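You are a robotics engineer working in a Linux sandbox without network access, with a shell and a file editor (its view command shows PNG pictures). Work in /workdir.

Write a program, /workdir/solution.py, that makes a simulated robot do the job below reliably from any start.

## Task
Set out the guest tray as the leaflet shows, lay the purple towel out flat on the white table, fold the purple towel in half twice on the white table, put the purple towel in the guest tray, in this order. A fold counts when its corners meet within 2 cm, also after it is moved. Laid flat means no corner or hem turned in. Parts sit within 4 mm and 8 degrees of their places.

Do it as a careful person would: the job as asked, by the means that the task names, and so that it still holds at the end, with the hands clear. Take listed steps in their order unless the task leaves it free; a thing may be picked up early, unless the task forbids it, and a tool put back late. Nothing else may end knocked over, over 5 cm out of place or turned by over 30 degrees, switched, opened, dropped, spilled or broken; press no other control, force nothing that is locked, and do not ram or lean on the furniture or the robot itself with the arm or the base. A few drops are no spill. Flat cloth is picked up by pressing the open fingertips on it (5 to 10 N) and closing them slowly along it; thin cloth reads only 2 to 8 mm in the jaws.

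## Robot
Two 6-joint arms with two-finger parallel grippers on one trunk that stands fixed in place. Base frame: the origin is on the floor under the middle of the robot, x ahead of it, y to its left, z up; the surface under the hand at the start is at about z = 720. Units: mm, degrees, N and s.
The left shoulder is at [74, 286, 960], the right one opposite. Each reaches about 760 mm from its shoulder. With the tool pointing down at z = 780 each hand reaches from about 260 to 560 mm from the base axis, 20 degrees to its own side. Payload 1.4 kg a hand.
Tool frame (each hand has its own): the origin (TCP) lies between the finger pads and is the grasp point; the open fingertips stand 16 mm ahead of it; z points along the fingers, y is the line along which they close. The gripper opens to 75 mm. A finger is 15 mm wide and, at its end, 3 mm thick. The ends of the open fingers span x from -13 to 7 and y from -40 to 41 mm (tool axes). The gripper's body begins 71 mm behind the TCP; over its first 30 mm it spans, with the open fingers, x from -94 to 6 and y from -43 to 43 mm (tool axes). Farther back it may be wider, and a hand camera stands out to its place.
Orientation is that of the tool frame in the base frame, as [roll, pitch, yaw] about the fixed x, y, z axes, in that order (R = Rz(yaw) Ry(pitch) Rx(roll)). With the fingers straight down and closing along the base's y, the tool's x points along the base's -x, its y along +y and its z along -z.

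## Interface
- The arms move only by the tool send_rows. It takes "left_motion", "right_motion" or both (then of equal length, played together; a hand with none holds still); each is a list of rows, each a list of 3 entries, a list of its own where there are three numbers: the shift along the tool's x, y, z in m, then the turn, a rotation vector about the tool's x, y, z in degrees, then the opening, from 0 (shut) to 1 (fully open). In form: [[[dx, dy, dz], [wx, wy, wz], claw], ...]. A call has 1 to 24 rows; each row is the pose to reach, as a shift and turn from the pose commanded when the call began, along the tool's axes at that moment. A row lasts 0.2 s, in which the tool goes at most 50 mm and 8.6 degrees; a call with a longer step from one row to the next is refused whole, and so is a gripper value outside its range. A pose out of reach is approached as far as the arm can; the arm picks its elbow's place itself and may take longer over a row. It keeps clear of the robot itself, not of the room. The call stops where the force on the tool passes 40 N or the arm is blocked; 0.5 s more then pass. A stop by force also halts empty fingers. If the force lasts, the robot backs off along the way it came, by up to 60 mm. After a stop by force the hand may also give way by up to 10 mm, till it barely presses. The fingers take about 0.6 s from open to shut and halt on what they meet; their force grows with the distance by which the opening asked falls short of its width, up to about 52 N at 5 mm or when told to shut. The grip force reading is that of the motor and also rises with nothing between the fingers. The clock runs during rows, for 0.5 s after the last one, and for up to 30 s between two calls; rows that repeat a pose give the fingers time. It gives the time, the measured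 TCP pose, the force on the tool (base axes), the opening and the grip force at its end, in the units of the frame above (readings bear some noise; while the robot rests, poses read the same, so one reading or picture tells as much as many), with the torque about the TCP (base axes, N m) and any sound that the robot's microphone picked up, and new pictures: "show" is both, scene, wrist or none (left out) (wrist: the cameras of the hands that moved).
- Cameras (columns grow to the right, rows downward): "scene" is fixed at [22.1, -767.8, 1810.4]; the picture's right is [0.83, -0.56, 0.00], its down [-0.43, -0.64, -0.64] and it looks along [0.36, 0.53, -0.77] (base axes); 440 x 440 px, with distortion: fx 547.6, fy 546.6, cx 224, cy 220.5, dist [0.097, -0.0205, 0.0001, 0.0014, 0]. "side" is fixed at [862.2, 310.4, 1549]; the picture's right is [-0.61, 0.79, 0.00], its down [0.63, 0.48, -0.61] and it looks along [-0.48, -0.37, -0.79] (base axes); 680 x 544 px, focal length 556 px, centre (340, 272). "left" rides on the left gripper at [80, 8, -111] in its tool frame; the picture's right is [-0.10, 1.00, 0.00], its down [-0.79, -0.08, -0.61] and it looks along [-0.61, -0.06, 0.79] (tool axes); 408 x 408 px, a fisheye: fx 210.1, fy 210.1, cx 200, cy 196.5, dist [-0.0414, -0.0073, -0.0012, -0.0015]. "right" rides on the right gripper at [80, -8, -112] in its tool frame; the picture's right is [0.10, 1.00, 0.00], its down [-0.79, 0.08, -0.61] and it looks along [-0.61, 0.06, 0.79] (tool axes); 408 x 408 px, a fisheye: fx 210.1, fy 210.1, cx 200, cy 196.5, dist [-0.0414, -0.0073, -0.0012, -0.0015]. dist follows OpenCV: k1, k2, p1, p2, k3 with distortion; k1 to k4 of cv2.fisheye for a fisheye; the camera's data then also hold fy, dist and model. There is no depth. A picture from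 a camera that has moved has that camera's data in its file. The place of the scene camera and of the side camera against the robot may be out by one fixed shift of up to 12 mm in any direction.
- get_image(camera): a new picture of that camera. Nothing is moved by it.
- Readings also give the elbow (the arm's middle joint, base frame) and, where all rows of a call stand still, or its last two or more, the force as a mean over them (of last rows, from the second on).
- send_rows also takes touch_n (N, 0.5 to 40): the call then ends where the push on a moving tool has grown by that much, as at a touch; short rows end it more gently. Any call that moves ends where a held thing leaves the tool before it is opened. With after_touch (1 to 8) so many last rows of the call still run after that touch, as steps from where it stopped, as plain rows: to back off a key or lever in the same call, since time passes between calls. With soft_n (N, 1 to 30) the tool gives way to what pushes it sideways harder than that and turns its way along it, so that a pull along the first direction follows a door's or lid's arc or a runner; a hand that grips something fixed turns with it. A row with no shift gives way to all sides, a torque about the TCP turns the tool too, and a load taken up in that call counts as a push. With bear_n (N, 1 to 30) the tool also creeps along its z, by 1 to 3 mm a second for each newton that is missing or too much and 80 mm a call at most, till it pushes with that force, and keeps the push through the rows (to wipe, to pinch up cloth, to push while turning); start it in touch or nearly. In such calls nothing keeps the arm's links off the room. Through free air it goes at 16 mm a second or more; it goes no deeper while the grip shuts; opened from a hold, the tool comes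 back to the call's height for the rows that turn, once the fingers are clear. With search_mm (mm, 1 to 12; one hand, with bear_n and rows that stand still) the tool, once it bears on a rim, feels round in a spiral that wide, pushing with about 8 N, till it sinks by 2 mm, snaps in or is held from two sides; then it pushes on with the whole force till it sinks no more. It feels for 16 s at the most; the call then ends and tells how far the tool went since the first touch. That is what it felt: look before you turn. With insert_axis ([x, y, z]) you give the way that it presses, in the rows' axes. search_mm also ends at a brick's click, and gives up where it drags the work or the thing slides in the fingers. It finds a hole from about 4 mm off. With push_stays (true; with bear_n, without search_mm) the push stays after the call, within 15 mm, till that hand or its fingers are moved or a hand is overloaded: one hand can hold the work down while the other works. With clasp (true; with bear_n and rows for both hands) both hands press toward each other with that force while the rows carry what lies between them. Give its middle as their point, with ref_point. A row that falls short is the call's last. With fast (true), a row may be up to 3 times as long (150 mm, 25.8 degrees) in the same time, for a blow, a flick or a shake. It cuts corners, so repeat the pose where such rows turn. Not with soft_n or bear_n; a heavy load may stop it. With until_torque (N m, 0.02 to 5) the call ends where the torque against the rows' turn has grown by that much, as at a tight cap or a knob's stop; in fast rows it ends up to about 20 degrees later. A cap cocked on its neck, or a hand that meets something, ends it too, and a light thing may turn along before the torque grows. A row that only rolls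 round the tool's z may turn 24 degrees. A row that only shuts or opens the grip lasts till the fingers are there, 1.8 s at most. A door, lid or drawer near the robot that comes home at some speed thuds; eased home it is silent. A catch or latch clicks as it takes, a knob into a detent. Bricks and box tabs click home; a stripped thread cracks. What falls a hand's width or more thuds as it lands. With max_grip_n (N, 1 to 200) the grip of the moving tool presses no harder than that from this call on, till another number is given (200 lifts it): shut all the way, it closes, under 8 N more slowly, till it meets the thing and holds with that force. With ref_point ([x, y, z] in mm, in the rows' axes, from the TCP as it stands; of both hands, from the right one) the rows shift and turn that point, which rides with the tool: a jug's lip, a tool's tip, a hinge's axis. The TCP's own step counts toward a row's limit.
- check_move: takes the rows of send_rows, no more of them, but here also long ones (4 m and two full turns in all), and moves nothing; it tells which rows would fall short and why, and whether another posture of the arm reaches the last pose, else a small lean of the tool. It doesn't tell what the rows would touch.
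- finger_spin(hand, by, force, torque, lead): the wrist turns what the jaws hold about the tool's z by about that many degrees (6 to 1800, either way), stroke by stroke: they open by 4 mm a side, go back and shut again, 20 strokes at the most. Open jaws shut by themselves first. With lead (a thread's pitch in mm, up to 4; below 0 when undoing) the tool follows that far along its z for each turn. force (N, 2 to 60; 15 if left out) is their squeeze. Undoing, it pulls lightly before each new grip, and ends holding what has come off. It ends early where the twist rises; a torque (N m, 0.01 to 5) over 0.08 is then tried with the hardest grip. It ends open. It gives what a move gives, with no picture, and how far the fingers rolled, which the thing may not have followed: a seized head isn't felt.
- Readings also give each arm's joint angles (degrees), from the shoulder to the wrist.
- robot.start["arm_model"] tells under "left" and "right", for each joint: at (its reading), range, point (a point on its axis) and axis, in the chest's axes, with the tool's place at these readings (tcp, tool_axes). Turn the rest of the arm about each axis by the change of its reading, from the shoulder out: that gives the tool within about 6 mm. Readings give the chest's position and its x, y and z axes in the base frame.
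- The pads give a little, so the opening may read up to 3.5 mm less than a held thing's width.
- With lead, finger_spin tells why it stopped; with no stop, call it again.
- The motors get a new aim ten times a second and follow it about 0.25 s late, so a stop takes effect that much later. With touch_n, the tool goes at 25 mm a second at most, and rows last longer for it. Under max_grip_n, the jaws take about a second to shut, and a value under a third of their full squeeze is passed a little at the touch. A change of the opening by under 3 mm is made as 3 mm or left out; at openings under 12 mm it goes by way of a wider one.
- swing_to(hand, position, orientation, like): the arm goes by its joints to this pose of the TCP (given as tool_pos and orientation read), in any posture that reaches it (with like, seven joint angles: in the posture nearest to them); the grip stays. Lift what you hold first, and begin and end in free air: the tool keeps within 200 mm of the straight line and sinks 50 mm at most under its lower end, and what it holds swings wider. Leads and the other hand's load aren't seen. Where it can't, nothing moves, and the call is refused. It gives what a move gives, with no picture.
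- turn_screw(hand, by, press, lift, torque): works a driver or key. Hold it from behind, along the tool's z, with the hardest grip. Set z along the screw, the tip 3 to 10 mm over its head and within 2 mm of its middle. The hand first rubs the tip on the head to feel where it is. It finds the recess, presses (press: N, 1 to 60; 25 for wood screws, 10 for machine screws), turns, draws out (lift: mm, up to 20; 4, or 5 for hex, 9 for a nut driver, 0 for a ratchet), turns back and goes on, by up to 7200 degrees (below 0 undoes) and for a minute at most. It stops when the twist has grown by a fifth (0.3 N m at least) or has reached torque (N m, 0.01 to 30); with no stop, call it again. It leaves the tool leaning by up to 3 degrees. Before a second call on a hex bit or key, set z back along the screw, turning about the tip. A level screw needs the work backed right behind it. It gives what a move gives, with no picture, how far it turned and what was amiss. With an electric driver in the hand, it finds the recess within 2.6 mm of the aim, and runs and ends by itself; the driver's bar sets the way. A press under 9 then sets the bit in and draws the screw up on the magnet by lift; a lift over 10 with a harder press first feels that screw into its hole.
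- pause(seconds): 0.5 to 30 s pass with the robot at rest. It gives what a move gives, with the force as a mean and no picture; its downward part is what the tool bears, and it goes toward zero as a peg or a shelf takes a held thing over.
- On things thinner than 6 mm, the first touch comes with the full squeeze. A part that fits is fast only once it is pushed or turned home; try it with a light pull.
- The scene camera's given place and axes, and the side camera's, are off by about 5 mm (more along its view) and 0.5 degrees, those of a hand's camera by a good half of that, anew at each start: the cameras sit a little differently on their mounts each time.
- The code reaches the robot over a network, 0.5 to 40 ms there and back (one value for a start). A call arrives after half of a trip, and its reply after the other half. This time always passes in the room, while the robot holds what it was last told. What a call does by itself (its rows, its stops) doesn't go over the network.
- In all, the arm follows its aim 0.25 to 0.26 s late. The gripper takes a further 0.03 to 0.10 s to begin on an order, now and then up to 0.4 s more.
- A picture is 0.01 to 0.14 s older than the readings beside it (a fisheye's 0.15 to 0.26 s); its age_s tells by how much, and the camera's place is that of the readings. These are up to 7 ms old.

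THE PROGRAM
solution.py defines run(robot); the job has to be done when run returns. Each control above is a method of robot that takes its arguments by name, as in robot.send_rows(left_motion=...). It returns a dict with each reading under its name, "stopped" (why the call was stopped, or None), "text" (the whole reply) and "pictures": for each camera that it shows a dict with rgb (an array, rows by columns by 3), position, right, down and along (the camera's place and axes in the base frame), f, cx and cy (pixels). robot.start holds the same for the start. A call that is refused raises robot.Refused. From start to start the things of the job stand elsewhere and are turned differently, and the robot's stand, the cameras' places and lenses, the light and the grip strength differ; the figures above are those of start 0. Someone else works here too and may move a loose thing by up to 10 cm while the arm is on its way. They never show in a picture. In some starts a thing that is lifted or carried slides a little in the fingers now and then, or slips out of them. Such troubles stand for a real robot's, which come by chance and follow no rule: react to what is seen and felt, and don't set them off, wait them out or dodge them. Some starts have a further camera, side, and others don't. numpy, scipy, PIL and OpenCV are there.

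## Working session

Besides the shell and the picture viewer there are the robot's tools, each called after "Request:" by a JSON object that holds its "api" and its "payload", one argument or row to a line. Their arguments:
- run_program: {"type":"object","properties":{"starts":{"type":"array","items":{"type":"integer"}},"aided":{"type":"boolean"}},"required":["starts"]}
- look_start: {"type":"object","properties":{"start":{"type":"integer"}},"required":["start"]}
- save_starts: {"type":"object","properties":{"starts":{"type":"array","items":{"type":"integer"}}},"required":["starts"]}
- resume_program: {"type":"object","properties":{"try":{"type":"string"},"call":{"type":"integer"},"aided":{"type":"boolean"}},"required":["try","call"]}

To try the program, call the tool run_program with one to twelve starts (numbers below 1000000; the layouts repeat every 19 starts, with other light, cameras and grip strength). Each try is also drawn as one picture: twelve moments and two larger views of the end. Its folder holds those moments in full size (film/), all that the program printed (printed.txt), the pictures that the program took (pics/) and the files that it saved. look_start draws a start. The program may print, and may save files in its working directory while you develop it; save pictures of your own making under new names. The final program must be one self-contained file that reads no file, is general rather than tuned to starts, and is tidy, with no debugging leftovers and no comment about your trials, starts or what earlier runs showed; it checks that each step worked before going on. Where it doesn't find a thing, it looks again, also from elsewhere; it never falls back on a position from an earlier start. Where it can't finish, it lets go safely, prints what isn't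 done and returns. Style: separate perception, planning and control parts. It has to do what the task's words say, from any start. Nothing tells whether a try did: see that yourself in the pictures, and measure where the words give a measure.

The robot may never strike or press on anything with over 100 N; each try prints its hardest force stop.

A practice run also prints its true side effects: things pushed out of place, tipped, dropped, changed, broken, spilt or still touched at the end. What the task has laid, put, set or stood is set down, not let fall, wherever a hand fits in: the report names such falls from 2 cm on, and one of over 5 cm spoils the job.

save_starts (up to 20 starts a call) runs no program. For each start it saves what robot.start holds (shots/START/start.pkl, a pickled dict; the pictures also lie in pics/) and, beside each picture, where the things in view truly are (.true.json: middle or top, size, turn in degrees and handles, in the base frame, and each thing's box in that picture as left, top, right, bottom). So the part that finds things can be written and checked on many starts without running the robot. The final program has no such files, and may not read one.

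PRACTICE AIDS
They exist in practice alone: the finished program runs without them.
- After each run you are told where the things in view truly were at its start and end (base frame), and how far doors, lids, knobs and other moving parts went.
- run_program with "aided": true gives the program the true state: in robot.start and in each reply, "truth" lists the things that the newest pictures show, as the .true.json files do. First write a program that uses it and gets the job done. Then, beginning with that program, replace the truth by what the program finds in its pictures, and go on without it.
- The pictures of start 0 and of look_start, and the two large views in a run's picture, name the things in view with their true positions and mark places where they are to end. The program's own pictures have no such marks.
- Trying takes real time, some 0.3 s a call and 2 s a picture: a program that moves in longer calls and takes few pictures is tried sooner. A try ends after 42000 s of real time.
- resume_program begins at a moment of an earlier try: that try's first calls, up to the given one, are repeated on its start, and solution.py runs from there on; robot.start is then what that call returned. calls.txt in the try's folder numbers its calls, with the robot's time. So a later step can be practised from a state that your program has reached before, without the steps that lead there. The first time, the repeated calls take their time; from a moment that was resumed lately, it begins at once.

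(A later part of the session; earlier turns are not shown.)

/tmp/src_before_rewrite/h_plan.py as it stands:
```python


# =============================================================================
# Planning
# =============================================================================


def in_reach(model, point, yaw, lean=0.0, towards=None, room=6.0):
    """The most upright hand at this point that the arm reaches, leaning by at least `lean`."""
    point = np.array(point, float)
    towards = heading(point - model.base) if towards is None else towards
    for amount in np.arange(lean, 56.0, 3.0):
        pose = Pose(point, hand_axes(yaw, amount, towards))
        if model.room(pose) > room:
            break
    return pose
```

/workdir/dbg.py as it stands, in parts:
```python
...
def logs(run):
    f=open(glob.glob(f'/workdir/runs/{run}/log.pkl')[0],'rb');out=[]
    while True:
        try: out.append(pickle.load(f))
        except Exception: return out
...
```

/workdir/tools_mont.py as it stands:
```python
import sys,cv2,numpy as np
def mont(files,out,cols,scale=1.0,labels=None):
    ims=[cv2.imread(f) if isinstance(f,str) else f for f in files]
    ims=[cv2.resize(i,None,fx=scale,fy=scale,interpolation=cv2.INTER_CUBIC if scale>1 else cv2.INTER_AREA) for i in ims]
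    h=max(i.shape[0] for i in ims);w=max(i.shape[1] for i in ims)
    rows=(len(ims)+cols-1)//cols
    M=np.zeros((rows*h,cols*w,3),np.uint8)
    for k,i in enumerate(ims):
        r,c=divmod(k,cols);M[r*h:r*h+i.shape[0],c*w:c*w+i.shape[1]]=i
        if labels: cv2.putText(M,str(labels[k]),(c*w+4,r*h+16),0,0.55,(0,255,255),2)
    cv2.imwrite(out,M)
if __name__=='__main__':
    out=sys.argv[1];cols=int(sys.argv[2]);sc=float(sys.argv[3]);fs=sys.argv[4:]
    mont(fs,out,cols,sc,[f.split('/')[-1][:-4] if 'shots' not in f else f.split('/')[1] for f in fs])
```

```bash
cd /workdir && for r in 009 010 011 014 015 016; do echo == $r; grep -h -E "TOWEL" runs/${r}_start*/out.txt | grep -v -i flat | cut -d' ' -f4- | awk '{k=$2; if (c[k]++<4) print}' | cut -c1-150 | head -14; done
```

```text
== 009
TOWEL hang [[645, 89, 727], [600, 359, 723], [257, 341, 725], [260, 62, 723]] sides [273 343 279 385] top 798.0 open 0.9
TOWEL fold1 [[524, 268, 723], [352, 338, 723], [340, 377, 723], [248, 116, 723]] sides [185  40 276 315] top 769.0 open 0.45
TOWEL hang [[266, 11, 757], [282, 283, 755], [263, 289, 751], [260, 13, 757]] sides [272  20 276   6] top 959.0 open 0.1
TOWEL fold1 [[340, 3, 725], [336, 275, 723], [303, 280, 723], [328, 3, 726]] sides [272  33 278  12] top 745.0 open 0.55
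TOWEL hang [[340, 3, 725], [336, 275, 723], [303, 280, 723], [328, 3, 726]] sides [272  33 278  12] top 745.0 open 0.55
TOWEL fold2 [[340, 3, 725], [336, 275, 723], [303, 280, 723], [328, 3, 726]] sides [272  33 278  12] top 745.0 open 0.55
TOWEL hang [[621, 81, 727], [589, 354, 723], [264, 331, 725], [270, 54, 723]] sides [274 325 277 352] top 813.0 open 0.84
== 010
TOWEL hang [[272, 136, 723], [249, 380, 740], [229, 416, 759], [238, 140, 727]] sides [245  45 277  34] top 949.0 open 0.13
TOWEL held [[310, 128, 723], [327, 398, 723], [319, 406, 729], [309, 128, 729]] sides [270  12 278   6] top 764.0 open 0.47
TOWEL fold1 [[310, 127, 723], [326, 398, 723], [318, 405, 730], [309, 127, 729]] sides [271  12 278   6] top 750.0 open 0.5
TOWEL hang [[334, 210, 821], [321, 380, 723], [312, 387, 730], [328, 219, 834]] sides [196  13 198  16] top 859.0 open 0.33
TOWEL held [[336, 349, 750], [321, 381, 723], [312, 387, 730], [344, 422, 774]] sides [44 12 64 77] top 785.0 open 0.25
TOWEL fold2 [[333, 420, 734], [321, 381, 724], [312, 387, 731], [343, 438, 724]] sides [42 12 60 22] top 770.0 open 0.28
TOWEL hang [[355, 316, 774], [387, 251, 775], [368, 267, 762], [364, 322, 750]] sides [72 28 56 26] top 928.0 open 0.12
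TOWEL again [[328, 314, 727], [404, 275, 723], [353, 295, 723], [341, 335, 724]] sides [85 54 41 24] top 784.0 open 0.25
TOWEL hang [[229, 40, 736], [246, 306, 760], [199, 313, 753], [205, 38, 737]] sides [267  48 275  24] top 955.0 open 0.13
TOWEL held [[327, 41, 723], [338, 311, 723], [308, 319, 723], [305, 40, 723]] sides [270  31 279  22] top 767.0 open 0.5
TOWEL fold1 [[326, 41, 723], [337, 311, 723], [307, 319, 723], [305, 40, 723]] sides [270  31 279  21] top 744.0 open 0.54
TOWEL held [[342, 100, 723], [359, 110, 723], [330, 120, 723], [310, 111, 723]] sides [19 30 21 33] top 772.0 open 0.26
TOWEL fold2 [[341, 99, 723], [359, 110, 723], [330, 120, 723], [310, 111, 723]] sides [21 30 21 33] top 766.0 open 0.28
TOWEL again [[354, 101, 731], [360, 113, 728], [325, 97, 723], [321, 109, 729]] sides [13 38 14 34] top 759.0 open 0.28
== 011
TOWEL start [[638, 160, 727], [647, 431, 723], [405, 456, 725], [424, 199, 723]] sides [271 243 257 217] top 763.0 open 0.55
TOWEL opened [[641, 164, 727], [625, 430, 723], [210, 393, 725], [229, 141, 723]] sides [266 416 252 412] top 746.0 open 0.99
TOWEL start [[618, 57, 727], [711, 312, 723], [489, 411, 725], [426, 160, 723]] sides [271 243 258 217] top 763.0 open 0.54
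TOWEL opened [[642, 62, 727], [627, 327, 723], [217, 286, 725], [237, 27, 723]] sides [265 412 259 406] top 738.0 open 0.97
TOWEL hang [[263, 26, 723], [276, 298, 723], [233, 289, 1053], [231, 40, 1053]] sides [272 332 249 331] top 1088.0 open 0.13
TOWEL turn [[264, 26, 723], [281, 300, 723], [461, 293, 885], [448, 49, 880]] sides [274 242 244 242] top 910.0 open 0.55
TOWEL near [[264, 26, 723], [281, 300, 723], [363, 291, 774], [345, 35, 762]] sides [274  96 256  90] top 798.0 open 0.52
TOWEL held [[264, 26, 723], [281, 300, 723], [345, 291, 734], [329, 41, 741]] sides [274  65 250  69] top 767.0 open 0.52
TOWEL opened [[264, 26, 723], [281, 300, 723], [338, 296, 728], [328, 40, 728]] sides [274  57 256  65] top 758.0 open 0.52
TOWEL RELEASED [[264, 26, 723], [281, 300, 723], [338, 296, 728], [328, 40, 728]] sides [274  57 256  65] top 758.0 open 0.52
TOWEL start [[618, 57, 727], [711, 312, 723], [489, 411, 725], [426, 160, 723]] sides [271 243 258 217] top 763.0 open 0.54
TOWEL opened [[637, 62, 727], [621, 327, 723], [209, 282, 725], [228, 33, 723]] sides [265 414 249 410] top 740.0 open 0.96
TOWEL hang [[220, 4, 733], [284, 268, 723], [240, 286, 1049], [231, 45, 1056]] sides [271 329 241 325] top 1099.0 open 0.11
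TOWEL turn [[243, 10, 723], [292, 270, 723], [464, 290, 878], [446, 60, 874]] sides [264 232 230 257] top 912.0 open 0.57
== 014
TOWEL FOLD1 [[511, 83, 723], [511, 357, 723], [528, 350, 725], [524, 90, 738]] sides [274  18 260  21] top 741.0 open 0.52
TOWEL FOLD1 [[504, 103, 726], [510, 373, 723], [515, 367, 723], [497, 106, 739]] sides [270   7 262  15] top 739.0 open 0.5
TOWEL FOLD2 [[495, 324, 749], [494, 421, 723], [502, 418, 723], [497, 335, 752]] sides [100   8  88  11] top 765.0 open 0.39
TOWEL END [[462, 70, 796], [422, 79, 723], [440, 118, 723], [365, 92, 781]] sides [ 83  42  98 100] top 796.0 open 0.3
TOWEL FOLD1 [[551, 60, 726], [502, 329, 723], [433, 307, 731], [500, 39, 729]] sides [273  72 276  55] top 748.0 open 0.58
TOWEL FOLD1 [[501, 47, 723], [506, 318, 723], [515, 318, 729], [514, 48, 739]] sides [271  10 270  20] top 739.0 open 0.53
TOWEL FOLD2 [[546, 124, 725], [466, 378, 723], [475, 381, 728], [514, 210, 729]] sides [266  10 175  91] top 763.0 open 0.44
TOWEL END [[563, -25, 723], [373, 161, 723], [458, -4, 728], [438, -120, 744]] sides [265 185 118 158] top 789.0 open 0.51
TOWEL FOLD2 [[467, 317, 753], [465, 443, 723], [483, 449, 723], [456, 340, 747]] sides [129  18 114  26] top 760.0 open 0.41
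TOWEL END [[467, 317, 753], [465, 443, 723], [483, 449, 723], [456, 340, 747]] sides [129  18 114  26] top 760.0 open 0.41
TOWEL FOLD2 [[473, 245, 753], [507, 343, 723], [522, 351, 727], [471, 267, 742]] sides [107  17  99  24] top 765.0 open 0.37
TOWEL END [[288, -183, 745], [387, -11, 753], [323, -27, 769], [280, -142, 771]] sides [198  67 122  49] top 791.0 open 0.26
== 015
== 016
TOWEL FOLD1 [[516, 122, 724], [487, 391, 723], [495, 392, 729], [523, 128, 739]] sides [270  10 265  17] top 739.0 open 0.52
TOWEL HALF [[373, 98, 724], [502, 340, 723], [510, 337, 729], [379, 98, 738]] sides [274  10 272  15] top 738.0 open 0.52
TOWEL TURNED [[282, 62, 724], [529, 154, 723], [533, 148, 728], [286, 59, 738]] sides [263   8 262  14] top 739.0 open 0.51
TOWEL FOLD1 [[496, 91, 723], [515, 360, 723], [509, 368, 729], [500, 99, 740]] sides [269  11 269  19] top 740.0 open 0.53
TOWEL HALF [[351, 80, 724], [516, 299, 723], [515, 308, 729], [357, 85, 740]] sides [274  10 273  17] top 740.0 open 0.53
TOWEL TURNED [[273, 63, 723], [526, 136, 723], [532, 144, 729], [280, 64, 740]] sides [263  11 264  18] top 740.0 open 0.52
TOWEL FOLD1 [[501, 35, 723], [502, 306, 723], [526, 306, 723], [504, 42, 740]] sides [271  24 265  18] top 744.0 open 0.52
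TOWEL TURNED [[345, 54, 724], [586, 187, 723], [599, 166, 723], [352, 54, 740]] sides [275  24 271  17] top 755.0 open 0.48
TOWEL FOLD1 [[501, 23, 724], [512, 293, 723], [522, 287, 726], [505, 18, 738]] sides [270  12 269  15] top 738.0 open 0.52
TOWEL TURNED [[360, 25, 724], [594, 167, 723], [596, 155, 726], [357, 20, 738]] sides [273  12 274  15] top 749.0 open 0.49
TOWEL FOLD2 [[263, 68, 727], [526, 141, 723], [534, 143, 729], [279, 37, 723]] sides [272  10 276  35] top 738.0 open 0.52
TOWEL END [[256, 33, 730], [299, -99, 736], [292, -116, 737], [245, 5, 723]] sides [138  18 130  30] top 809.0 open 0.22
TOWEL HALF [[432, 87, 723], [608, 298, 723], [623, 279, 723], [435, 80, 738]] sides [274  24 274  16] top 738.0 open 0.53
TOWEL HALF [[378, 141, 725], [515, 378, 723], [523, 373, 725], [374, 142, 740]] sides [273   9 275  15] top 740.0 open 0.52
```

```bash
cd /workdir && cat t39.py dbg.py; grep -n "" runs/020_start2/out.txt | cut -c1-140 | sed -n 1,60p
```

```text
import sys,re
from dbg import *
# t39.py run tag[,tag..] cols scale starts crop : the last picture before each tag
run,tags,cols,sc=sys.argv[1],sys.argv[2].split(','),int(sys.argv[3]),float(sys.argv[4]);ims=[];lab=[]
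starts=sys.argv[5].split(',') if len(sys.argv)>5 and sys.argv[5]!='all' else [f.split('start')[1] for f in sorted(glob.glob(f'runs/{run}_start*'))]
r0,r1,c0,c1=map(int,sys.argv[6].split(',')) if len(sys.argv)>6 else (0,290,0,408)
for s in starts:
    r=f'{run}_start{s}';log=logs(r);L=open(f'runs/{r}/out.txt').read().split('\n')
    for tag in tags:
        m=[l for l in L if ' '+tag in l]
        if not m: continue
        N=int(m[-1].split()[0][1:]);n=max(k for k in range(N+1) if log[k][2].get('pictures'))
        im=np.asarray(list(log[n][2]['pictures'].values())[0]['rgb'])[r0:r1,c0:c1,::-1]
        ims.append(np.ascontiguousarray((255*(im/255.)**.7).astype(np.uint8)));lab.append(f'{s} {tag}')
mont(ims,'tmp/a.png',cols,sc,lab)
from lib import *
import pickle,glob
from tools_mont import mont
np.set_printoptions(precision=1,suppress=True,linewidth=220)
def logs(run):
    f=open(glob.glob(f'/workdir/runs/{run}/log.pkl')[0],'rb');out=[]
    while True:
        try: out.append(pickle.load(f))
        except Exception: return out
class Done(Exception): pass
class Replay:
    Refused=Done
    def __init__(s,run): s.log=logs(run);s.start=s.log[0][2];s.n=0
    def __getattr__(s,name):
        def call(**kw):
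            s.n+=1
            if s.n>=len(s.log) or s.log[s.n][0]!=name: raise Done(f'{s.n} {name}')
            return s.log[s.n][2]
        return call
def draw(view,points=None,sc=2,col=(0,255,255),im=None,px=None):
    if im is None: im=cv2.resize(np.clip(view.rgb[...,::-1],0,255).astype(np.uint8),None,fx=sc,fy=sc,interpolation=cv2.INTER_CUBIC)
    if points is not None: px=view.project(np.array(points))
    if px is not None:
        for u in px.reshape(-1,2): cv2.circle(im,(int((u[0]+.5)*sc),int((u[1]+.5)*sc)),1,col,-1)
    return im
def views(run):
    """[(n, side, View, true corners, hand pose)] of a run that began with begin()"""
    import os
    fn=f'/workdir/tmp/v_{run}.pkl';log=logs(run)
    rp=Replay(run);body=Body(rp);scene=Scene(body);truth={}
    def tr(res):
        for t in res.get('truth',[]): truth[t['name']]=t
    tr(log[0][2])
    if os.path.exists(fn): saved=pickle.load(open(fn,'rb'))
    else:
        if truth: scene.tray=on_floor(truth['bamboo guest tray']['centre']);scene.board=scene.tray@on_floor(BOARD_MIDDLE)
        for n,(name,kw,res) in enumerate(log[:17]):
            if name=='get_image' and kw['camera'] in('left','right'):
                rp.n=n-1;scene.sight_tray(getattr(body,kw['camera']))
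            elif n and 'clock' in res and 'left_tool_pos' in res: body.take(res)
        saved={a.side:(a.model.errors,a.mount.p,a.mount.R) for a in(body.left,body.right)};pickle.dump(saved,open(fn,'wb'))
    for a in(body.left,body.right): a.model.errors=saved[a.side][0];a.mount=Pose(*saved[a.side][1:])
    out=[]
    for n,(name,kw,res) in enumerate(log):
        tr(res)
        if 'left_joint angles' in res and name!='get_image': body.take(res)
        if n>8 and name=='get_image' and kw['camera'] in('left','right'):
            a=getattr(body,kw['camera']);rp.n=n-1
            out.append((n,a.side,a.picture(),np.array(truth['purple towel']['own_corners']) if truth else None,a.pose))
    return out
def topdown(v,x0,x1,y0,y1,z=724,res=1.0):
    X,Y=np.meshgrid(np.arange(x1,x0,-res),np.arange(y1,y0,-res),indexing='ij');px=v.project(np.stack([X,Y,X*0+z],-1))
    im=np.clip(sample(v.rgb,px),0,255)*(0.3+0.7*v.shows(px))[...,None]
    return np.ascontiguousarray(im[...,::-1].astype(np.uint8)),(lambda p:(int((y1-p[1])/res),int((x1-p[0])/res)))
1:#16 t=25 w=83 taught
2:variant (14, 0, 66, -8, 10, 25, 0) yb 0.6999999999999886
3:#21 t=32 w=109 survey [[621,61],[709,307],[496,402],[434,160]] [212,233] [250,261] TRUE [[618,57,727],[711,312,723],[489,411,725],[426,160
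4:#23 t=35 w=145 pressed [480,277,718] [-1,0,6] |
5:#24 t=40 w=225 drawn [487,276] -14 | [250,181] 0 | [274,181,720] [2,2,8] z 718
6:#30 t=46 w=274 survey [[644,59],[676,324],[265,322],[280,50]] [365,412] [272,267] TRUE [[643,58,726],[677,327,723],[258,320,725],[273,47,7
7:#32 t=51 w=298 pressed [291,112,721] [1,1,6] |
8:#33 t=53 w=331 drawn [296,108] 1 | [225,107] 1 | [242,103,723] [1,1,7] z 721
9:#39 t=60 w=370 survey [[626,52],[627,313],[223,315],[224,40]] [403,404] [275,261] TRUE [[626,52,727],[629,317,723],[217,314,725],[217,37,7
10:#39 t=60 w=370 TOWEL FLAT [[626, 52, 727], [629, 317, 723], [217, 314, 725], [217, 37, 723]] sides [265 412 277 409] top 728.0 open 1.0
11:#42 t=68 w=394 corner [224,40] [225,43] TRUE [[626,52,727],[629,317,723],[217,314,725],[217,37,723]] 1.0
12:#43 t=68 w=396 corner [224,316] [220,315] TRUE [[626,52,727],[629,317,723],[217,314,725],[217,37,723]] 1.0
13:#45 t=71 w=410 pressed [229,59,720] [-1,-2,10] | [219,295,721] [-2,1,12] |
14:#48 t=75 w=474 pinched [240,60,721] [-1,-1,10] 4.1 | [243,294,722] [-2,2,5] 2.9 |
15:#51 t=79 w=533 goal [499,45] [508,52]
16:#52 t=79 w=535 goal [495,318] [513,315] TRUE [[501,45,727],[509,313,723],[255,304,963],[249,49,945]] 0.66
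17:#54 t=83 w=577 goal [508,52] [506,38]
18:#55 t=83 w=579 goal [513,315] [507,311] TRUE [[501,45,727],[509,313,723],[443,324,802],[428,80,792]] 0.53
19:#55 t=83 w=579 short right loop 4.0 stripe 1.8 tip 72 51 789 w 4.0
20:#55 t=83 w=579 short left loop 23.5 stripe 23.0 tip 65 0 785 w 2.9
21:#57 t=84 w=595 goal [506,38] [506,37]
22:#58 t=84 w=596 goal [507,311] [507,311] TRUE [[501,45,727],[509,313,723],[460,319,799],[432,65,788]] 0.52
23:#58 t=84 w=596 short right loop 2.5 stripe 0.8 tip 68 37 784 w 4.0
24:#58 t=84 w=596 short left loop 11.5 stripe 12.5 tip 49 5 782 w 2.9
25:#60 t=85 w=610 goal [506,37] [506,37]
26:#61 t=85 w=612 goal [507,311] [507,311] TRUE [[501,45,727],[509,313,723],[466,319,799],[431,62,786]] 0.52
27:#61 t=85 w=612 short right loop 0.7 stripe -0.2 tip 69 34 782 w 4.0
28:#61 t=85 w=612 short left loop 5.3 stripe 8.2 tip 43 5 782 w 2.9
29:#63 t=87 w=633 goal [506,37] [505,35]
30:#64 t=87 w=635 goal [507,311] None TRUE [[501,45,727],[509,313,723],[478,320,758],[450,65,743]] 0.52
31:#64 t=87 w=635 short right loop 5.2 stripe -1.4 tip 50 39 739 w 4.0
32:#64 t=87 w=635 short left loop 5.0 stripe 7.0 tip 31 5 740 w 2.9
33:#69 t=98 w=676 survey [[497,46],[502,324],[298,338],[293,52]] [204,204] [286,279] TRUE [[502,45,726],[509,313,723],[505,326,726],[498,55,
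34:#69 t=98 w=676 TOWEL FOLD1 [[502, 45, 726], [509, 313, 723], [505, 326, 726], [498, 55, 739]] sides [268  13 271  16] top 740.0 open 0.53
35:#71 t=102 w=693 pressed [321,196,724] [1,1,7] |
36:#72 t=105 w=730 drawn [326,194] -3 | [386,334] -46 | [372,327,724] [-4,-2,7] z 724
37:#78 t=112 w=766 survey [[392,98],[591,300],[458,449],[266,242]] [192,200] [283,283] TRUE [[396,95,726],[590,287,723],[596,299,726],[402,1
38:#80 t=116 w=783 pressed [468,223,722] [0,-1,6] |
39:#81 t=121 w=836 drawn [472,222] -48 | [414,81] -90 | [431,80,725] [4,-1,7] z 722
40:#87 t=128 w=877 survey [[575,59],[572,262],[295,248],[293,41]] [282,277] [206,203] TRUE [[294,38,725],[565,52,723],[578,57,726],[304,42,7
41:#87 t=128 w=877 TOWEL TURNED [[294, 38, 725], [565, 52, 723], [578, 57, 726], [304, 42, 739]] sides [271  14 274  17] top 739.0 open 0.52
42:#90 t=136 w=898 corner [294,42] [295,27] TRUE [[294,38,725],[565,52,723],[578,57,726],[304,42,739]] 0.52
43:#91 t=136 w=899 corner [296,248] [285,250] TRUE [[294,38,725],[565,52,723],[578,57,726],[304,42,739]] 0.52
44:#93 t=139 w=915 pressed [302,49,724] [0,-2,13] | [290,227,719] [0,1,6] |
45:#95 t=143 w=983 pinched [327,62,727] [-2,-2,7] 7.0 | [314,223,721] [-1,1,7] 8.2 |
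46:#98 t=146 w=1031 goal [453,50] [480,70]
47:#99 t=146 w=1032 goal [441,257] [481,267] TRUE [[278,56,842],[465,53,723],[476,57,727],[280,56,855]] 0.41
48:#101 t=149 w=1070 goal [480,70] [476,57]
49:#102 t=149 w=1072 goal [481,267] [476,265] TRUE [[386,87,799],[462,52,723],[473,56,727],[389,87,812]] 0.28
50:#102 t=149 w=1072 short right loop 17.4 stripe None tip 83 37 786 w 6.6
51:#102 t=149 w=1072 short left loop 23.5 stripe None tip 74 25 780 w 7.8
52:#104 t=150 w=1098 goal [476,57] [477,60]
53:#105 t=150 w=1100 goal [476,265] None TRUE [[411,74,762],[462,52,723],[473,56,726],[413,74,775]] 0.28
54:#105 t=150 w=1100 short right loop 16.5 stripe None tip 61 21 748 w 6.6
55:#105 t=150 w=1100 short left loop 14.0 stripe None tip 51 30 745 w 7.8
56:#110 t=161 w=1153 survey [[458,64],[470,254],[340,256],[328,55]] [130,130] [202,190] TRUE [[453,63,750],[462,52,723],[473,56,726],[470,63
57:#110 t=161 w=1153 TOWEL FOLD2 [[453, 63, 750], [462, 52, 723], [473, 56, 726], [470, 63, 734]] sides [30 12 11 23] top 758.0 open 0.28
58:#114 t=166 w=1182 roll sq [0,0] [350,114,735] [350,114,735] [0,0,1] [0,1,-2] 758.0 TRUE [[453,63,749],[462,52,723],[473,55,726],[470,63,7
59:#120 t=173 w=1240 roll x+ [12,0] [348,113,735] [354,116,733] [0,-1,2] [1,0,-1] 758.0 TRUE [[455,63,748],[463,52,723],[475,56,726],[472,63
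60:#126 t=179 w=1300 roll y- [0,-10] [351,114,734] [350,106,734] [-2,2,2] [1,1,-1] 758.0 TRUE [[455,60,748],[464,50,723],[475,54,726],[472,6
```

```bash
cd /workdir && for f in runs/011_start*/out.txt; do echo $f $(grep -i -m1 variant $f | cut -c1-100); grep -h -E "TOWEL (hang|held|RELEASED)" $f | head -3 | cut -d' ' -f5- | cut -c1-90; done; grep -n -i -E "inset|TABLEV|^V" exp/e9.py exp/cloth2.py | head; for f in runs/014_start*/out.txt; do echo $(grep -i -m1 variant $f | cut -c1-60) $(grep -h -E "TOWEL FOLD1" $f | cut -d' ' -f5- | cut -c1-80); done
```

```text
runs/011_start16/out.txt
runs/011_start2/out.txt
hang [[263, 26, 723], [276, 298, 723], [233, 289, 1053], [231, 40, 1053]] sides [272 332 2
held [[264, 26, 723], [281, 300, 723], [345, 291, 734], [329, 41, 741]] sides [274  65 250
RELEASED [[264, 26, 723], [281, 300, 723], [338, 296, 728], [328, 40, 728]] sides [274  57
runs/011_start21/out.txt
hang [[220, 4, 733], [284, 268, 723], [240, 286, 1049], [231, 45, 1056]] sides [271 329 24
held [[243, 10, 723], [292, 270, 723], [364, 264, 754], [317, 24, 757]] sides [264  78 244
RELEASED [[243, 10, 723], [292, 270, 723], [353, 279, 736], [297, 19, 729]] sides [264  63
runs/011_start22/out.txt
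held [[512, -17, 727], [512, 255, 723], [464, 245, 742], [462, -5, 741]] sides [272  52 25
RELEASED [[503, -22, 726], [514, 252, 723], [522, 243, 732], [489, -15, 740]] sides [274  
held [[407, -21, 726], [503, 227, 723], [510, 218, 731], [392, -4, 731]] sides [265  13 25
runs/011_start3/out.txt
hang [[201, -34, 730], [279, 224, 723], [246, 238, 1081], [246, -6, 1081]] sides [269 359 
held [[246, -36, 723], [286, 228, 723], [344, 221, 753], [311, -35, 756]] sides [267  65 2
RELEASED [[246, -36, 723], [286, 228, 723], [304, 231, 730], [277, -35, 728]] sides [267  
runs/011_start35/out.txt
held [[525, 146, 727], [508, 416, 723], [433, 415, 745], [431, 171, 739]] sides [270  78 2
RELEASED [[525, 145, 727], [508, 416, 723], [427, 419, 734], [430, 159, 735]] sides [271  
runs/011_start40/out.txt
runs/011_start59/out.txt
runs/011_start7/out.txt
hang [[242, 122, 723], [290, 392, 723], [252, 385, 1114], [246, 145, 1090]] sides [274 392
held [[244, 120, 723], [292, 391, 723], [340, 378, 766], [300, 127, 750]] sides [275  65 2
RELEASED [[244, 120, 723], [292, 391, 723], [277, 380, 742], [271, 128, 733]] sides [275  
runs/011_start78/out.txt
runs/011_start9/out.txt
hang [[291, 138, 723], [224, 398, 733], [258, 383, 1086], [257, 140, 1082]] sides [268 354
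held [[267, 135, 723], [260, 405, 725], [327, 394, 748], [326, 143, 751]] sides [270  71 2
RELEASED [[267, 135, 723], [260, 405, 725], [320, 411, 728], [287, 142, 728]] sides [270  
runs/011_start97/out.txt
hang [[238, 78, 723], [196, 272, 773], [235, 290, 1049], [237, 53, 1033]] sides [204 279 2
held [[274, 90, 723], [322, 262, 730], [404, 304, 741], [329, 63, 727]] sides [178  92 252
RELEASED [[274, 90, 723], [322, 263, 729], [398, 302, 733], [318, 58, 728]] sides [179  85
exp/e9.py:6:    mode, m, h, hands = PLAN[START]; say(PLAN[START]); op = 58; inset = m - op / 2
exp/e9.py:12:        g = far - w * inset; e = near_t + ex * (410 + 20 - m)
exp/e9.py:17:    if hands == 1: G = {L: (C[2] + C[3]) / 2 + w * inset}; E = {L: near_t + ex * (m + 5)}
exp/e9.py:18:    else: G = {R: C[3] + u * 20 + w * inset, L: C[2] - u * 20 + w * inset}; E = {R: near_t + ex * (m + 5) - ey * 113, L: near_t + ex * (m + 5) + ey * 113}
exp/e9.py:27:    u = unit(C[2] - C[3]); w = vec(u[1], -u[0]); yaw = heading(u); G = {R: C[3] + u * 20 + w * inset, L: C[2] - u * 20 + w * inset}
variant (32, 44, 1, 4) yb 50.69999999999999 FOLD1 [[511, 83, 723], [511, 357, 723], [528, 350, 725], [524, 90, 738]] sides [
variant (40, 36, 1, 0) yb 50.69999999999999 FOLD1 [[504, 103, 726], [510, 373, 723], [515, 367, 723], [497, 106, 739]] sides
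variant (40, 36, -1, 4) yb 0.6999999999999886 FOLD1 [[551, 60, 726], [502, 329, 723], [433, 307, 731], [500, 39, 729]] sides [
variant (32, 36, 1, 4) yb -49.30000000000001 FOLD1 [[501, 47, 723], [506, 318, 723], [515, 318, 729], [514, 48, 739]] sides [
variant (32, 44, 1, 0) yb 100.69999999999999 FOLD1 [[501, 140, 724], [485, 412, 723], [504, 411, 723], [508, 152, 739]] sides
variant (26, 44, 1, 4) yb -49.30000000000001 FOLD1 [[501, 36, 723], [498, 307, 723], [516, 308, 728], [509, 42, 739]] sides [
variant (26, 40, 1, 0) yb 100.69999999999999 FOLD1 [[498, 117, 723], [489, 391, 723], [514, 383, 724], [503, 116, 739]] sides
variant (40, 44, 1, 4) yb 0.6999999999999886 FOLD1 [[502, 43, 725], [510, 311, 723], [523, 302, 723], [499, 48, 741]] sides [
variant (40, 44, 1, 0) yb -99.30000000000001 FOLD1 [[498, 39, 724], [498, 311, 723], [505, 306, 723], [512, 42, 742]] sides [
variant (32, 36, -1, 0) yb -49.30000000000001 FOLD1 [[509, 46, 725], [506, 319, 723], [517, 315, 725], [517, 46, 740]] sides [
variant (40, 44, -1, 4) yb 100.69999999999999 FOLD1 [[508, 157, 725], [500, 426, 723], [507, 424, 724], [506, 153, 740]] sides
variant (40, 44, 1, 4) yb 100.69999999999999 FOLD1 [[501, 160, 726], [493, 429, 723], [489, 423, 755], [469, 165, 732]] sides
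```

```bash
cd /workdir && cat > t41.py <<'E'
import sys
from dbg import *
ims=[];lab=[]
for s in (2,7,17,15):
    r=f'020_start{s}';log=logs(r);L=open(f'runs/{r}/out.txt').read().split('\n')
    m=[l for l in L if ' corner ' in l]
    for l in m[2:4]:
        n=int(l.split()[0][1:]);im=np.asarray(list(log[n][2]['pictures'].values())[0]['rgb'])[100:280,90:330,::-1]
        ims.append(np.ascontiguousarray((255*(im/255.)**.7).astype(np.uint8)));lab.append(f'{s} {n}')
    for l in [l for l in L if ' pinched ' in l][:1]:
      for k in (3,4):
        n=int(l.split()[0][1:])+k
        n=min(j for j in range(n-1,n+5) if log[j][2].get('pictures')) if k==3 else n0+1
        n0=n
        im=np.asarray(list(log[n][2]['pictures'].values())[0]['rgb'])[100:280,90:330,::-1]
        ims.append(np.ascontiguousarray((255*(im/255.)**.7).astype(np.uint8)));lab.append(f'{s} {n}')
mont(ims,'tmp/a.png',4,1.6,lab)
E
python t41.py
```

```text
(no output)
```

View /workdir/tmp/a.png

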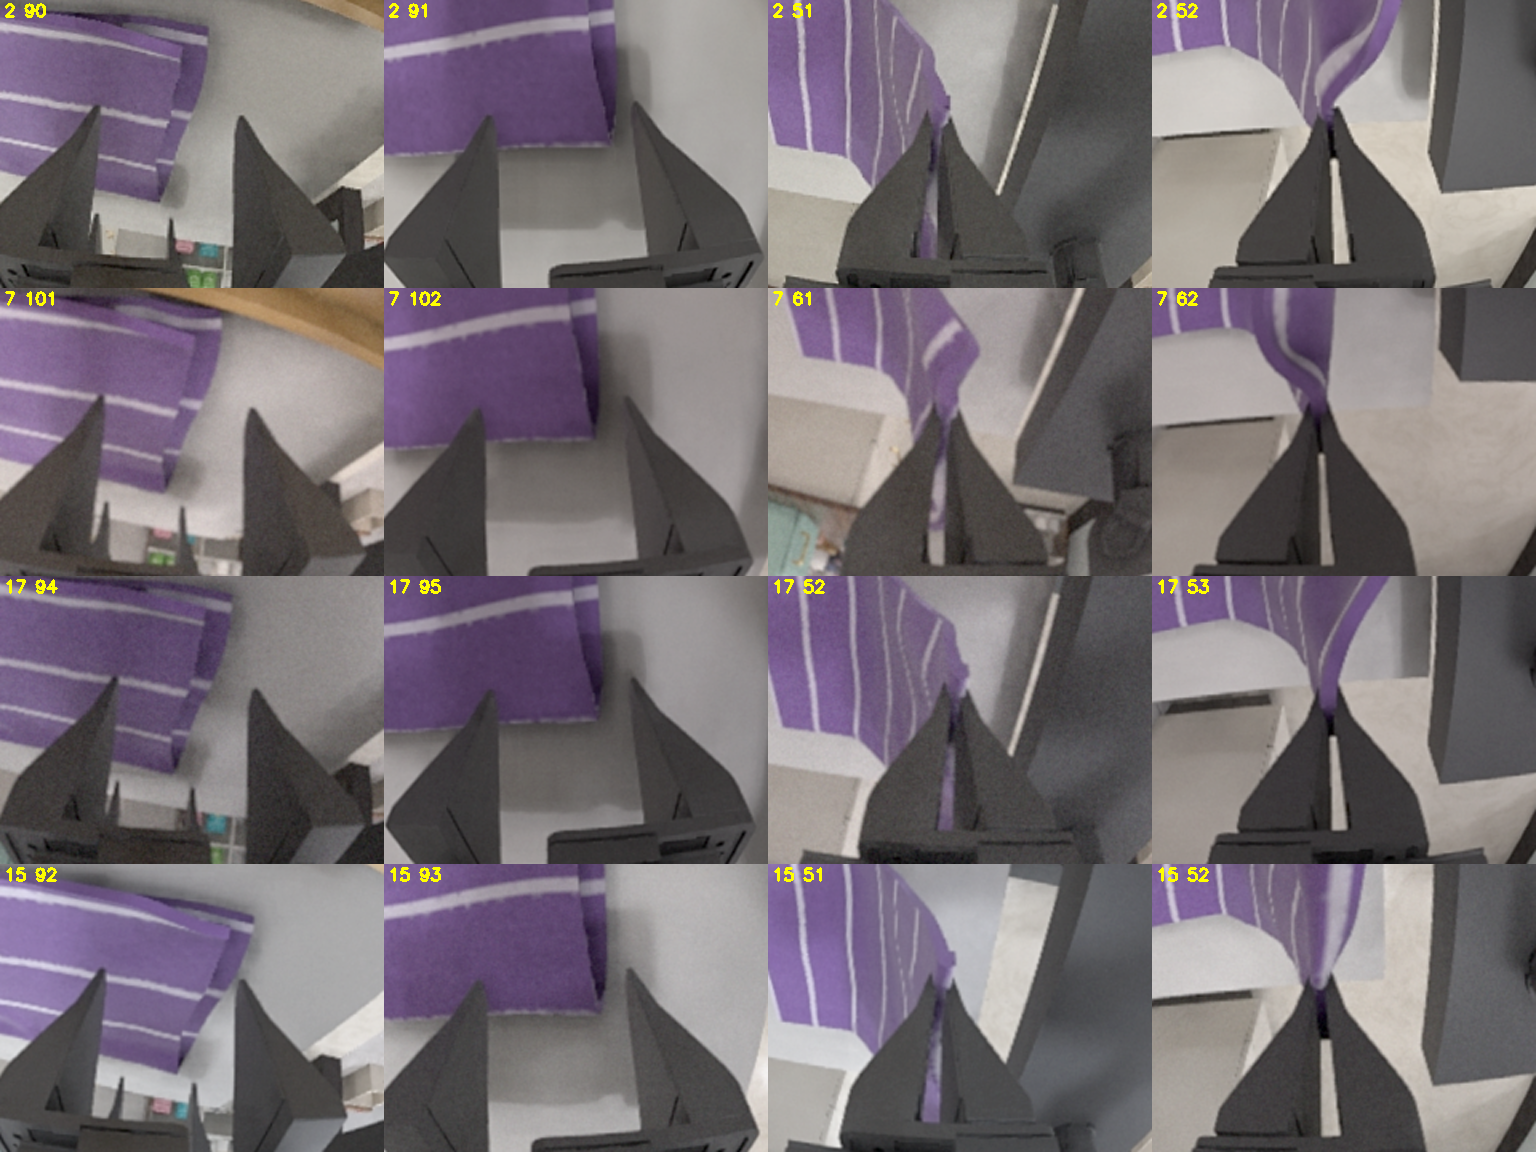

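```bash
cd /workdir
sed -n '/^class Carry/,/^def at_level/p' runs/018_start2/solution.py; sed -n '/    def carry/,/^# ----/p' runs/018_start2/solution.py; cat src/h_plan.py src/j_control.py
```

```text
class Carry:
    """The folded towel is pinched from above near one end, hung from there and laid into the bay along its length."""

    def __init__(self, towel, tray, model):
        self.model, self.sense = model, TUNE["sense"]
        self.opening = TUNE["opening"]
        length = towel.widths.mean()
        self.hanging = length - self.opening - TUNE["tail"]
        self.pick_way, self.pick_yaw = towel.left * self.sense, heading(towel.ahead)
        self.grip = towel.middle + self.pick_way * (self.hanging + self.opening / 2 - length / 2)
        self.way = tray.R[:2, 0] * self.sense
        self.foot = tray.outward(at_height(BAY, 0))[:2] - self.way * length / 2
        self.yaw = tray.yaw - 90

    def pinch_pose(self):
        return tips_level_at(self.model, at_height(self.grip, TABLE + 8), self.pick_yaw)

    def pose(self, along, z):
        return tips_level_at(self.model, at_height(self.foot + self.way * along, z), self.yaw, 14.0)

    def way_over(self, start):
        height = TRAY_TOP + self.hanging + 60
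        lifted = start.shifted(at_height(-self.pick_way * 0.6 * self.hanging, 0.7 * self.hanging))
        return [start.shifted(UP * 25), lifted, at_level(lifted, height + FINGERTIP), self.pose(0, height)]

    def way_down(self):
        shares = ((0.03, 1.0), (0.35, 0.86), (0.7, 0.58), (0.95, 0.3))
        return [self.pose(along * self.hanging, TRAY_FLOOR + up * (self.hanging + 32)) for along, up in shares] + [
            self.pose(self.hanging + 8, TRAY_FLOOR + 16)]


def at_level(pose, z):
    def carry(self, towel):
        arm = self.left
        self.park_right_far()
        carry = Carry(towel, self.scene.tray, arm.model)
        pose = carry.pinch_pose()
        arm.move(pose.shifted(UP * 100), pose.shifted(UP * 22), opening=carry.opening, dwell=1)
        arm.settle(pose.shifted(UP * 22), tolerance=2.0, tries=1)
        self.pinch({arm: pose}, vec(0, 0), carry.opening)
        arm.move(*carry.way_over(arm.pose), stride=28, swing=6, dwell=2)
        self.scene.look(arm)
        trace("over", arm.tip, arm.width, truth=True)  #dev
        self.body.robot.get_image(camera="side" if "side" in self.body.robot.start["pictures"] else "scene")  #dev
        arm.move(*carry.way_down(), stride=18, swing=5, dwell=1)
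        arm.picture()  #dev
        trace("down", arm.tip, arm.width, arm.force, truth=True)  #dev
        if TUNE["press"]:
            arm.move(carry.pose(carry.hanging + 8, TRAY_FLOOR + 8), rows=2, press=TUNE["press"])
        arm.shift(at_height(carry.way * (carry.opening / 2 - 6), 0), rows=8, dwell=1, opening=carry.opening)
        trace("opened", arm.tip, arm.width, arm.force)  #dev
        arm.shift(UP * 8, rows=2, press=0)
        arm.move(arm.pose.shifted(UP * 40), in_reach(arm.model, at_height(carry.foot + carry.way * 100 + LEFT * 60, 900), carry.yaw), dwell=2)


# ---------------------------------------------------------------- development harness


# =============================================================================
# Planning: hand poses
# =============================================================================


def least_lean(model, pose_at, most=50.0):
    """The pose_at(lean) with the least lean that the arm reaches with room to spare, or else the roomiest."""
    rooms = []
    for lean in np.arange(0.0, most + 1, 5.0):
        rooms.append(model.room(pose_at(lean)))
        if rooms[-1] > 5:
            low, high = max(lean - 5, 0), lean
            while high - low > 1:
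                middle = (low + high) / 2
                low, high = (low, middle) if model.room(pose_at(middle)) > 5 else (middle, high)
            return pose_at(high)
    return pose_at(5.0 * np.argmax(rooms))


def leaning_out(model, point, axes, lean):
    """These axes with the fingers swung away from the arm's shoulder."""
    outward = direction(heading(point - model.base))
    return turn(vec(outward[1], -outward[0], 0) * lean) @ axes


def in_reach(model, point, yaw, lean=0.0):
    """The hand at this point, leaning outward as far as the arm needs."""
    point = np.array(point, float)
    return least_lean(model, lambda more: Pose(point, leaning_out(model, point, hand_axes(yaw, lean), more)))


def on_tips(point, axes):
    return Pose(point - axes[:, 2] * FINGERTIP + UP * 6 * abs(axes[2, 0]), axes)


def tips_at(model, point, yaw, lean=0.0):
    """The hand with its fingertips at this point, leaning outward as far as the arm needs."""
    return least_lean(model, lambda more: on_tips(point, leaning_out(model, point, hand_axes(yaw, lean), more)))


def tips_level_at(model, point, yaw, lean=0.0):
    """The hand with both fingertips at this point's height: it leans only about the line of closing."""
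    sense = 1 if abs(wrap(heading(point - model.base) - yaw)) < 90 else -1
    return least_lean(model, lambda more: on_tips(point, hand_axes(yaw, lean + sense * more)), 40.0)


# =============================================================================
# Control: moving the true hands through the world
# =============================================================================

MOST_ROWS = 24
JOINT_STEP = vec(7.5, 7.5, 7.5, 7.5, 7.5, 10.0)


class Trouble(Exception):
    """A step did not work."""


def in_steps(starts, waypoints, stride, swing, least=1):
    """Poses for one row each, taking several hands together in straight lines through their waypoints."""
    rows = []
    for goals in waypoints:
        steps = [start.step_to(goal) for start, goal in zip(starts, goals)]
        count = max(least, *[math.ceil(max(norm(step[:3]) / stride, norm(step[3:]) / swing)) for step in steps])
        rows += [[start.blend(goal, (k + 1) / count) for start, goal in zip(starts, goals)] for k in range(count)]
        starts = goals
    return rows


class Aim:
    """What an arm is told: the pose as its motors read it, the opening, and how hard the fingertips press down."""

    def __init__(self, pose, opening, press, slack, rows=1):
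        self.pose, self.opening, self.press, self.slack, self.rows = pose, opening, press, slack, rows


class Body:
    """The robot's controls, with its latest readings."""

    def __init__(self, robot):
        self.robot = robot
        self.left, self.right = Arm(self, "left"), Arm(self, "right")
        self.take(robot.start)

    def take(self, readings):
        self.readings = readings
        for arm in (self.left, self.right):
            arm.joints = arm.model.joints_of(readings, arm.side)
            arm.width = float(readings[arm.side + "_gripper_width"])
            arm.force = np.array(readings[arm.side + "_force"], float)

    def send(self, aims, **options):
        """Sends {arm: [aim for each row]}; gives why the call ended early, or None."""
        motions = {}
        for arm, own in aims.items():
            steps = [arm.aim.pose.inverse() @ aim.pose for aim in own]
            motions[arm.side + "_motion"] = [[(step.p / 1000).tolist(), turn_vector(step.R).tolist(),
                                              float(np.clip(aim.opening / FULL_OPENING, 0, 1))]
                                             for step, aim in zip(steps, own)]
        self.take(self.robot.send_rows(**motions, **options))
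        ended = self.readings["stopped"] or next((key for key in self.readings if "out of reach" in key), None)
        for arm, own in aims.items():
            arm.aim = own[-1]
            if ended:
                arm.aim = Aim(read_pose(self.readings, arm.side), own[-1].opening, 0.0, np.zeros(6))
        return ended

    def move(self, goals, stride=35.0, swing=7.0, rows=1, dwell=0, opening=None, press=None, **options):
        """Takes {arm: [waypoints]} together in straight lines, in at least so many rows, while the opening and
        the press change evenly to the given ones. Gives why that ended early, or None."""
        arms = list(goals)
        count = max(len(own) for own in goals.values())
        waypoints = [[own[min(k, len(own) - 1)] for own in goals.values()] for k in range(count)]
        starts = [arm.pose for arm in arms]
        path = in_steps(starts, waypoints, stride, swing)
        if len(path) < rows:
            path = [[start.blend(goal, (k + 1) / rows) for start, goal in zip(starts, waypoints[-1])] for k in range(rows)]
        ramp = np.r_[np.arange(1, len(path) + 1) / len(path), np.ones(dwell)]
        path += [path[-1]] * dwell
        wishes = {}
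        for k, arm in enumerate(arms):
            openings = arm.aim.opening + (0 if opening is None else opening - arm.aim.opening) * ramp
            presses = arm.aim.press + (0 if press is None else press - arm.aim.press) * ramp
            wishes[arm] = list(zip([poses[k] for poses in path], openings, presses))
        done, ended = 0, None
        while done < len(path) and not ended:
            aims = {arm: [arm.aim] for arm in arms}
            for together in zip(*[arm.aims_for(wishes[arm][done:done + MOST_ROWS]) for arm in arms]):
                parts = in_steps([own[-1].pose for own in aims.values()], [[aim.pose for aim in together]], 48.0, 8.4,
                                 min(max(aim.rows for aim in together), 8))
                if len(aims[arms[0]]) + len(parts) > MOST_ROWS + 1:
                    break
                for k, (own, aim) in enumerate(zip(aims.values(), together)):
                    own += [Aim(poses[k], aim.opening, aim.press, aim.slack) for poses in parts]
                done += 1
            ended = self.send({arm: own[1:] for arm, own in aims.items()}, **options)
        return ended

    def settle(self, goals, tolerance=1.0, tries=3, **options):
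        """Takes out what the soft joints leave of the way to {arm: pose}."""
        for _ in range(tries):
            off = {arm: [goal] for arm, goal in goals.items() if norm((arm.pose.p - goal.p) * vec(1, 1, 0.5)) > tolerance}
            if off:
                self.move(off, dwell=1, **options)

    def jaws(self, arms, opening, **options):
        """Takes the fingers there with the hands at rest."""
        return self.send({arm: [Aim(arm.aim.pose, opening, arm.aim.press, arm.aim.slack)] for arm in arms}, **options)

    def pause(self, seconds):
        self.take(self.robot.pause(seconds=seconds))


class Arm:
    """One arm, spoken to in poses of its true hand in the world."""

    def __init__(self, body, side):
        start = body.robot.start
        self.body, self.side = body, side
        self.model = ArmModel(start, side)
        self.given_mount = read_pose(start, side).inverse() @ camera_pose(start["pictures"][side])
        self.mount = self.given_mount
        self.mount_errors = []
        self.joints = self.width = self.force = None
        self.aim = Aim(read_pose(start, side), FULL_OPENING, 0.0, np.zeros(6))

    @property
    def pose(self):
        return self.model.true_chain(self.joints)[0]

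    @property
    def tip(self):
        return self.pose.outward(UP * FINGERTIP)

    def aims_for(self, wishes):
        """Aims that take the true hand from where it is through these (pose, opening, press).

        Each joint keeps the lead that its aim has over it now. The lead is changed by what friction
        takes where the joint turns back, and by what the joint gives under the press.
        """
        model, joints, slack = self.model, self.joints, self.aim.slack
        told = model.solve(self.aim.pose, joints, model.chain)
        lead = np.zeros(6) if told is None else told - joints - model.lead(joints, slack, self.aim.press)
        aims = []
        for pose, opening, press in wishes:
            before, joints = joints, self._joints_for(pose, joints)
            slack = np.clip(slack + (joints - before) / 0.15, -1, 1)
            told = model.chain(joints + lead + model.lead(joints, slack, press))[0]
            aims.append(Aim(told, opening, press, slack, int(np.max(np.abs(joints - before) / JOINT_STEP) + 0.9) or 1))
        return aims

    def _joints_for(self, pose, near):
        """Where the arm is too short for the pose, the hand leans outward till it gets there."""
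        outward = direction(heading(pose.p - self.model.base))
        for lean in range(0, 50, 2):
            joints = self.model.solve(Pose(pose.p, turn(vec(outward[1], -outward[0], 0) * lean) @ pose.R), near)
            if joints is not None and self.model.to_stops(joints)[2:4].min() > 1.0:
                return joints
        raise Trouble(f"the {self.side} hand can't reach {np.round(pose.p)}")

    def move(self, *waypoints, **options):
        return self.body.move({self: waypoints}, **options)

    def shift(self, shift, **options):
        return self.move(self.pose.shifted(shift), **options)

    def settle(self, goal, **options):
        self.body.settle({self: goal}, **options)

    def jaws(self, opening, **options):
        return self.body.jaws([self], opening, **options)

    def picture(self):
        picture = self.body.robot.get_image(camera=self.side)["pictures"][self.side]
        return View(picture, self.pose @ self.mount, self.mount, self.width)

    def learn_mount(self, view):
        errors = measure_mount(view, self.given_mount)
        if errors is not None:
            self.mount_errors.append(errors)
            self.mount = view.mount = self.given_mount.nudged(np.median(self.mount_errors, axis=0))
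```

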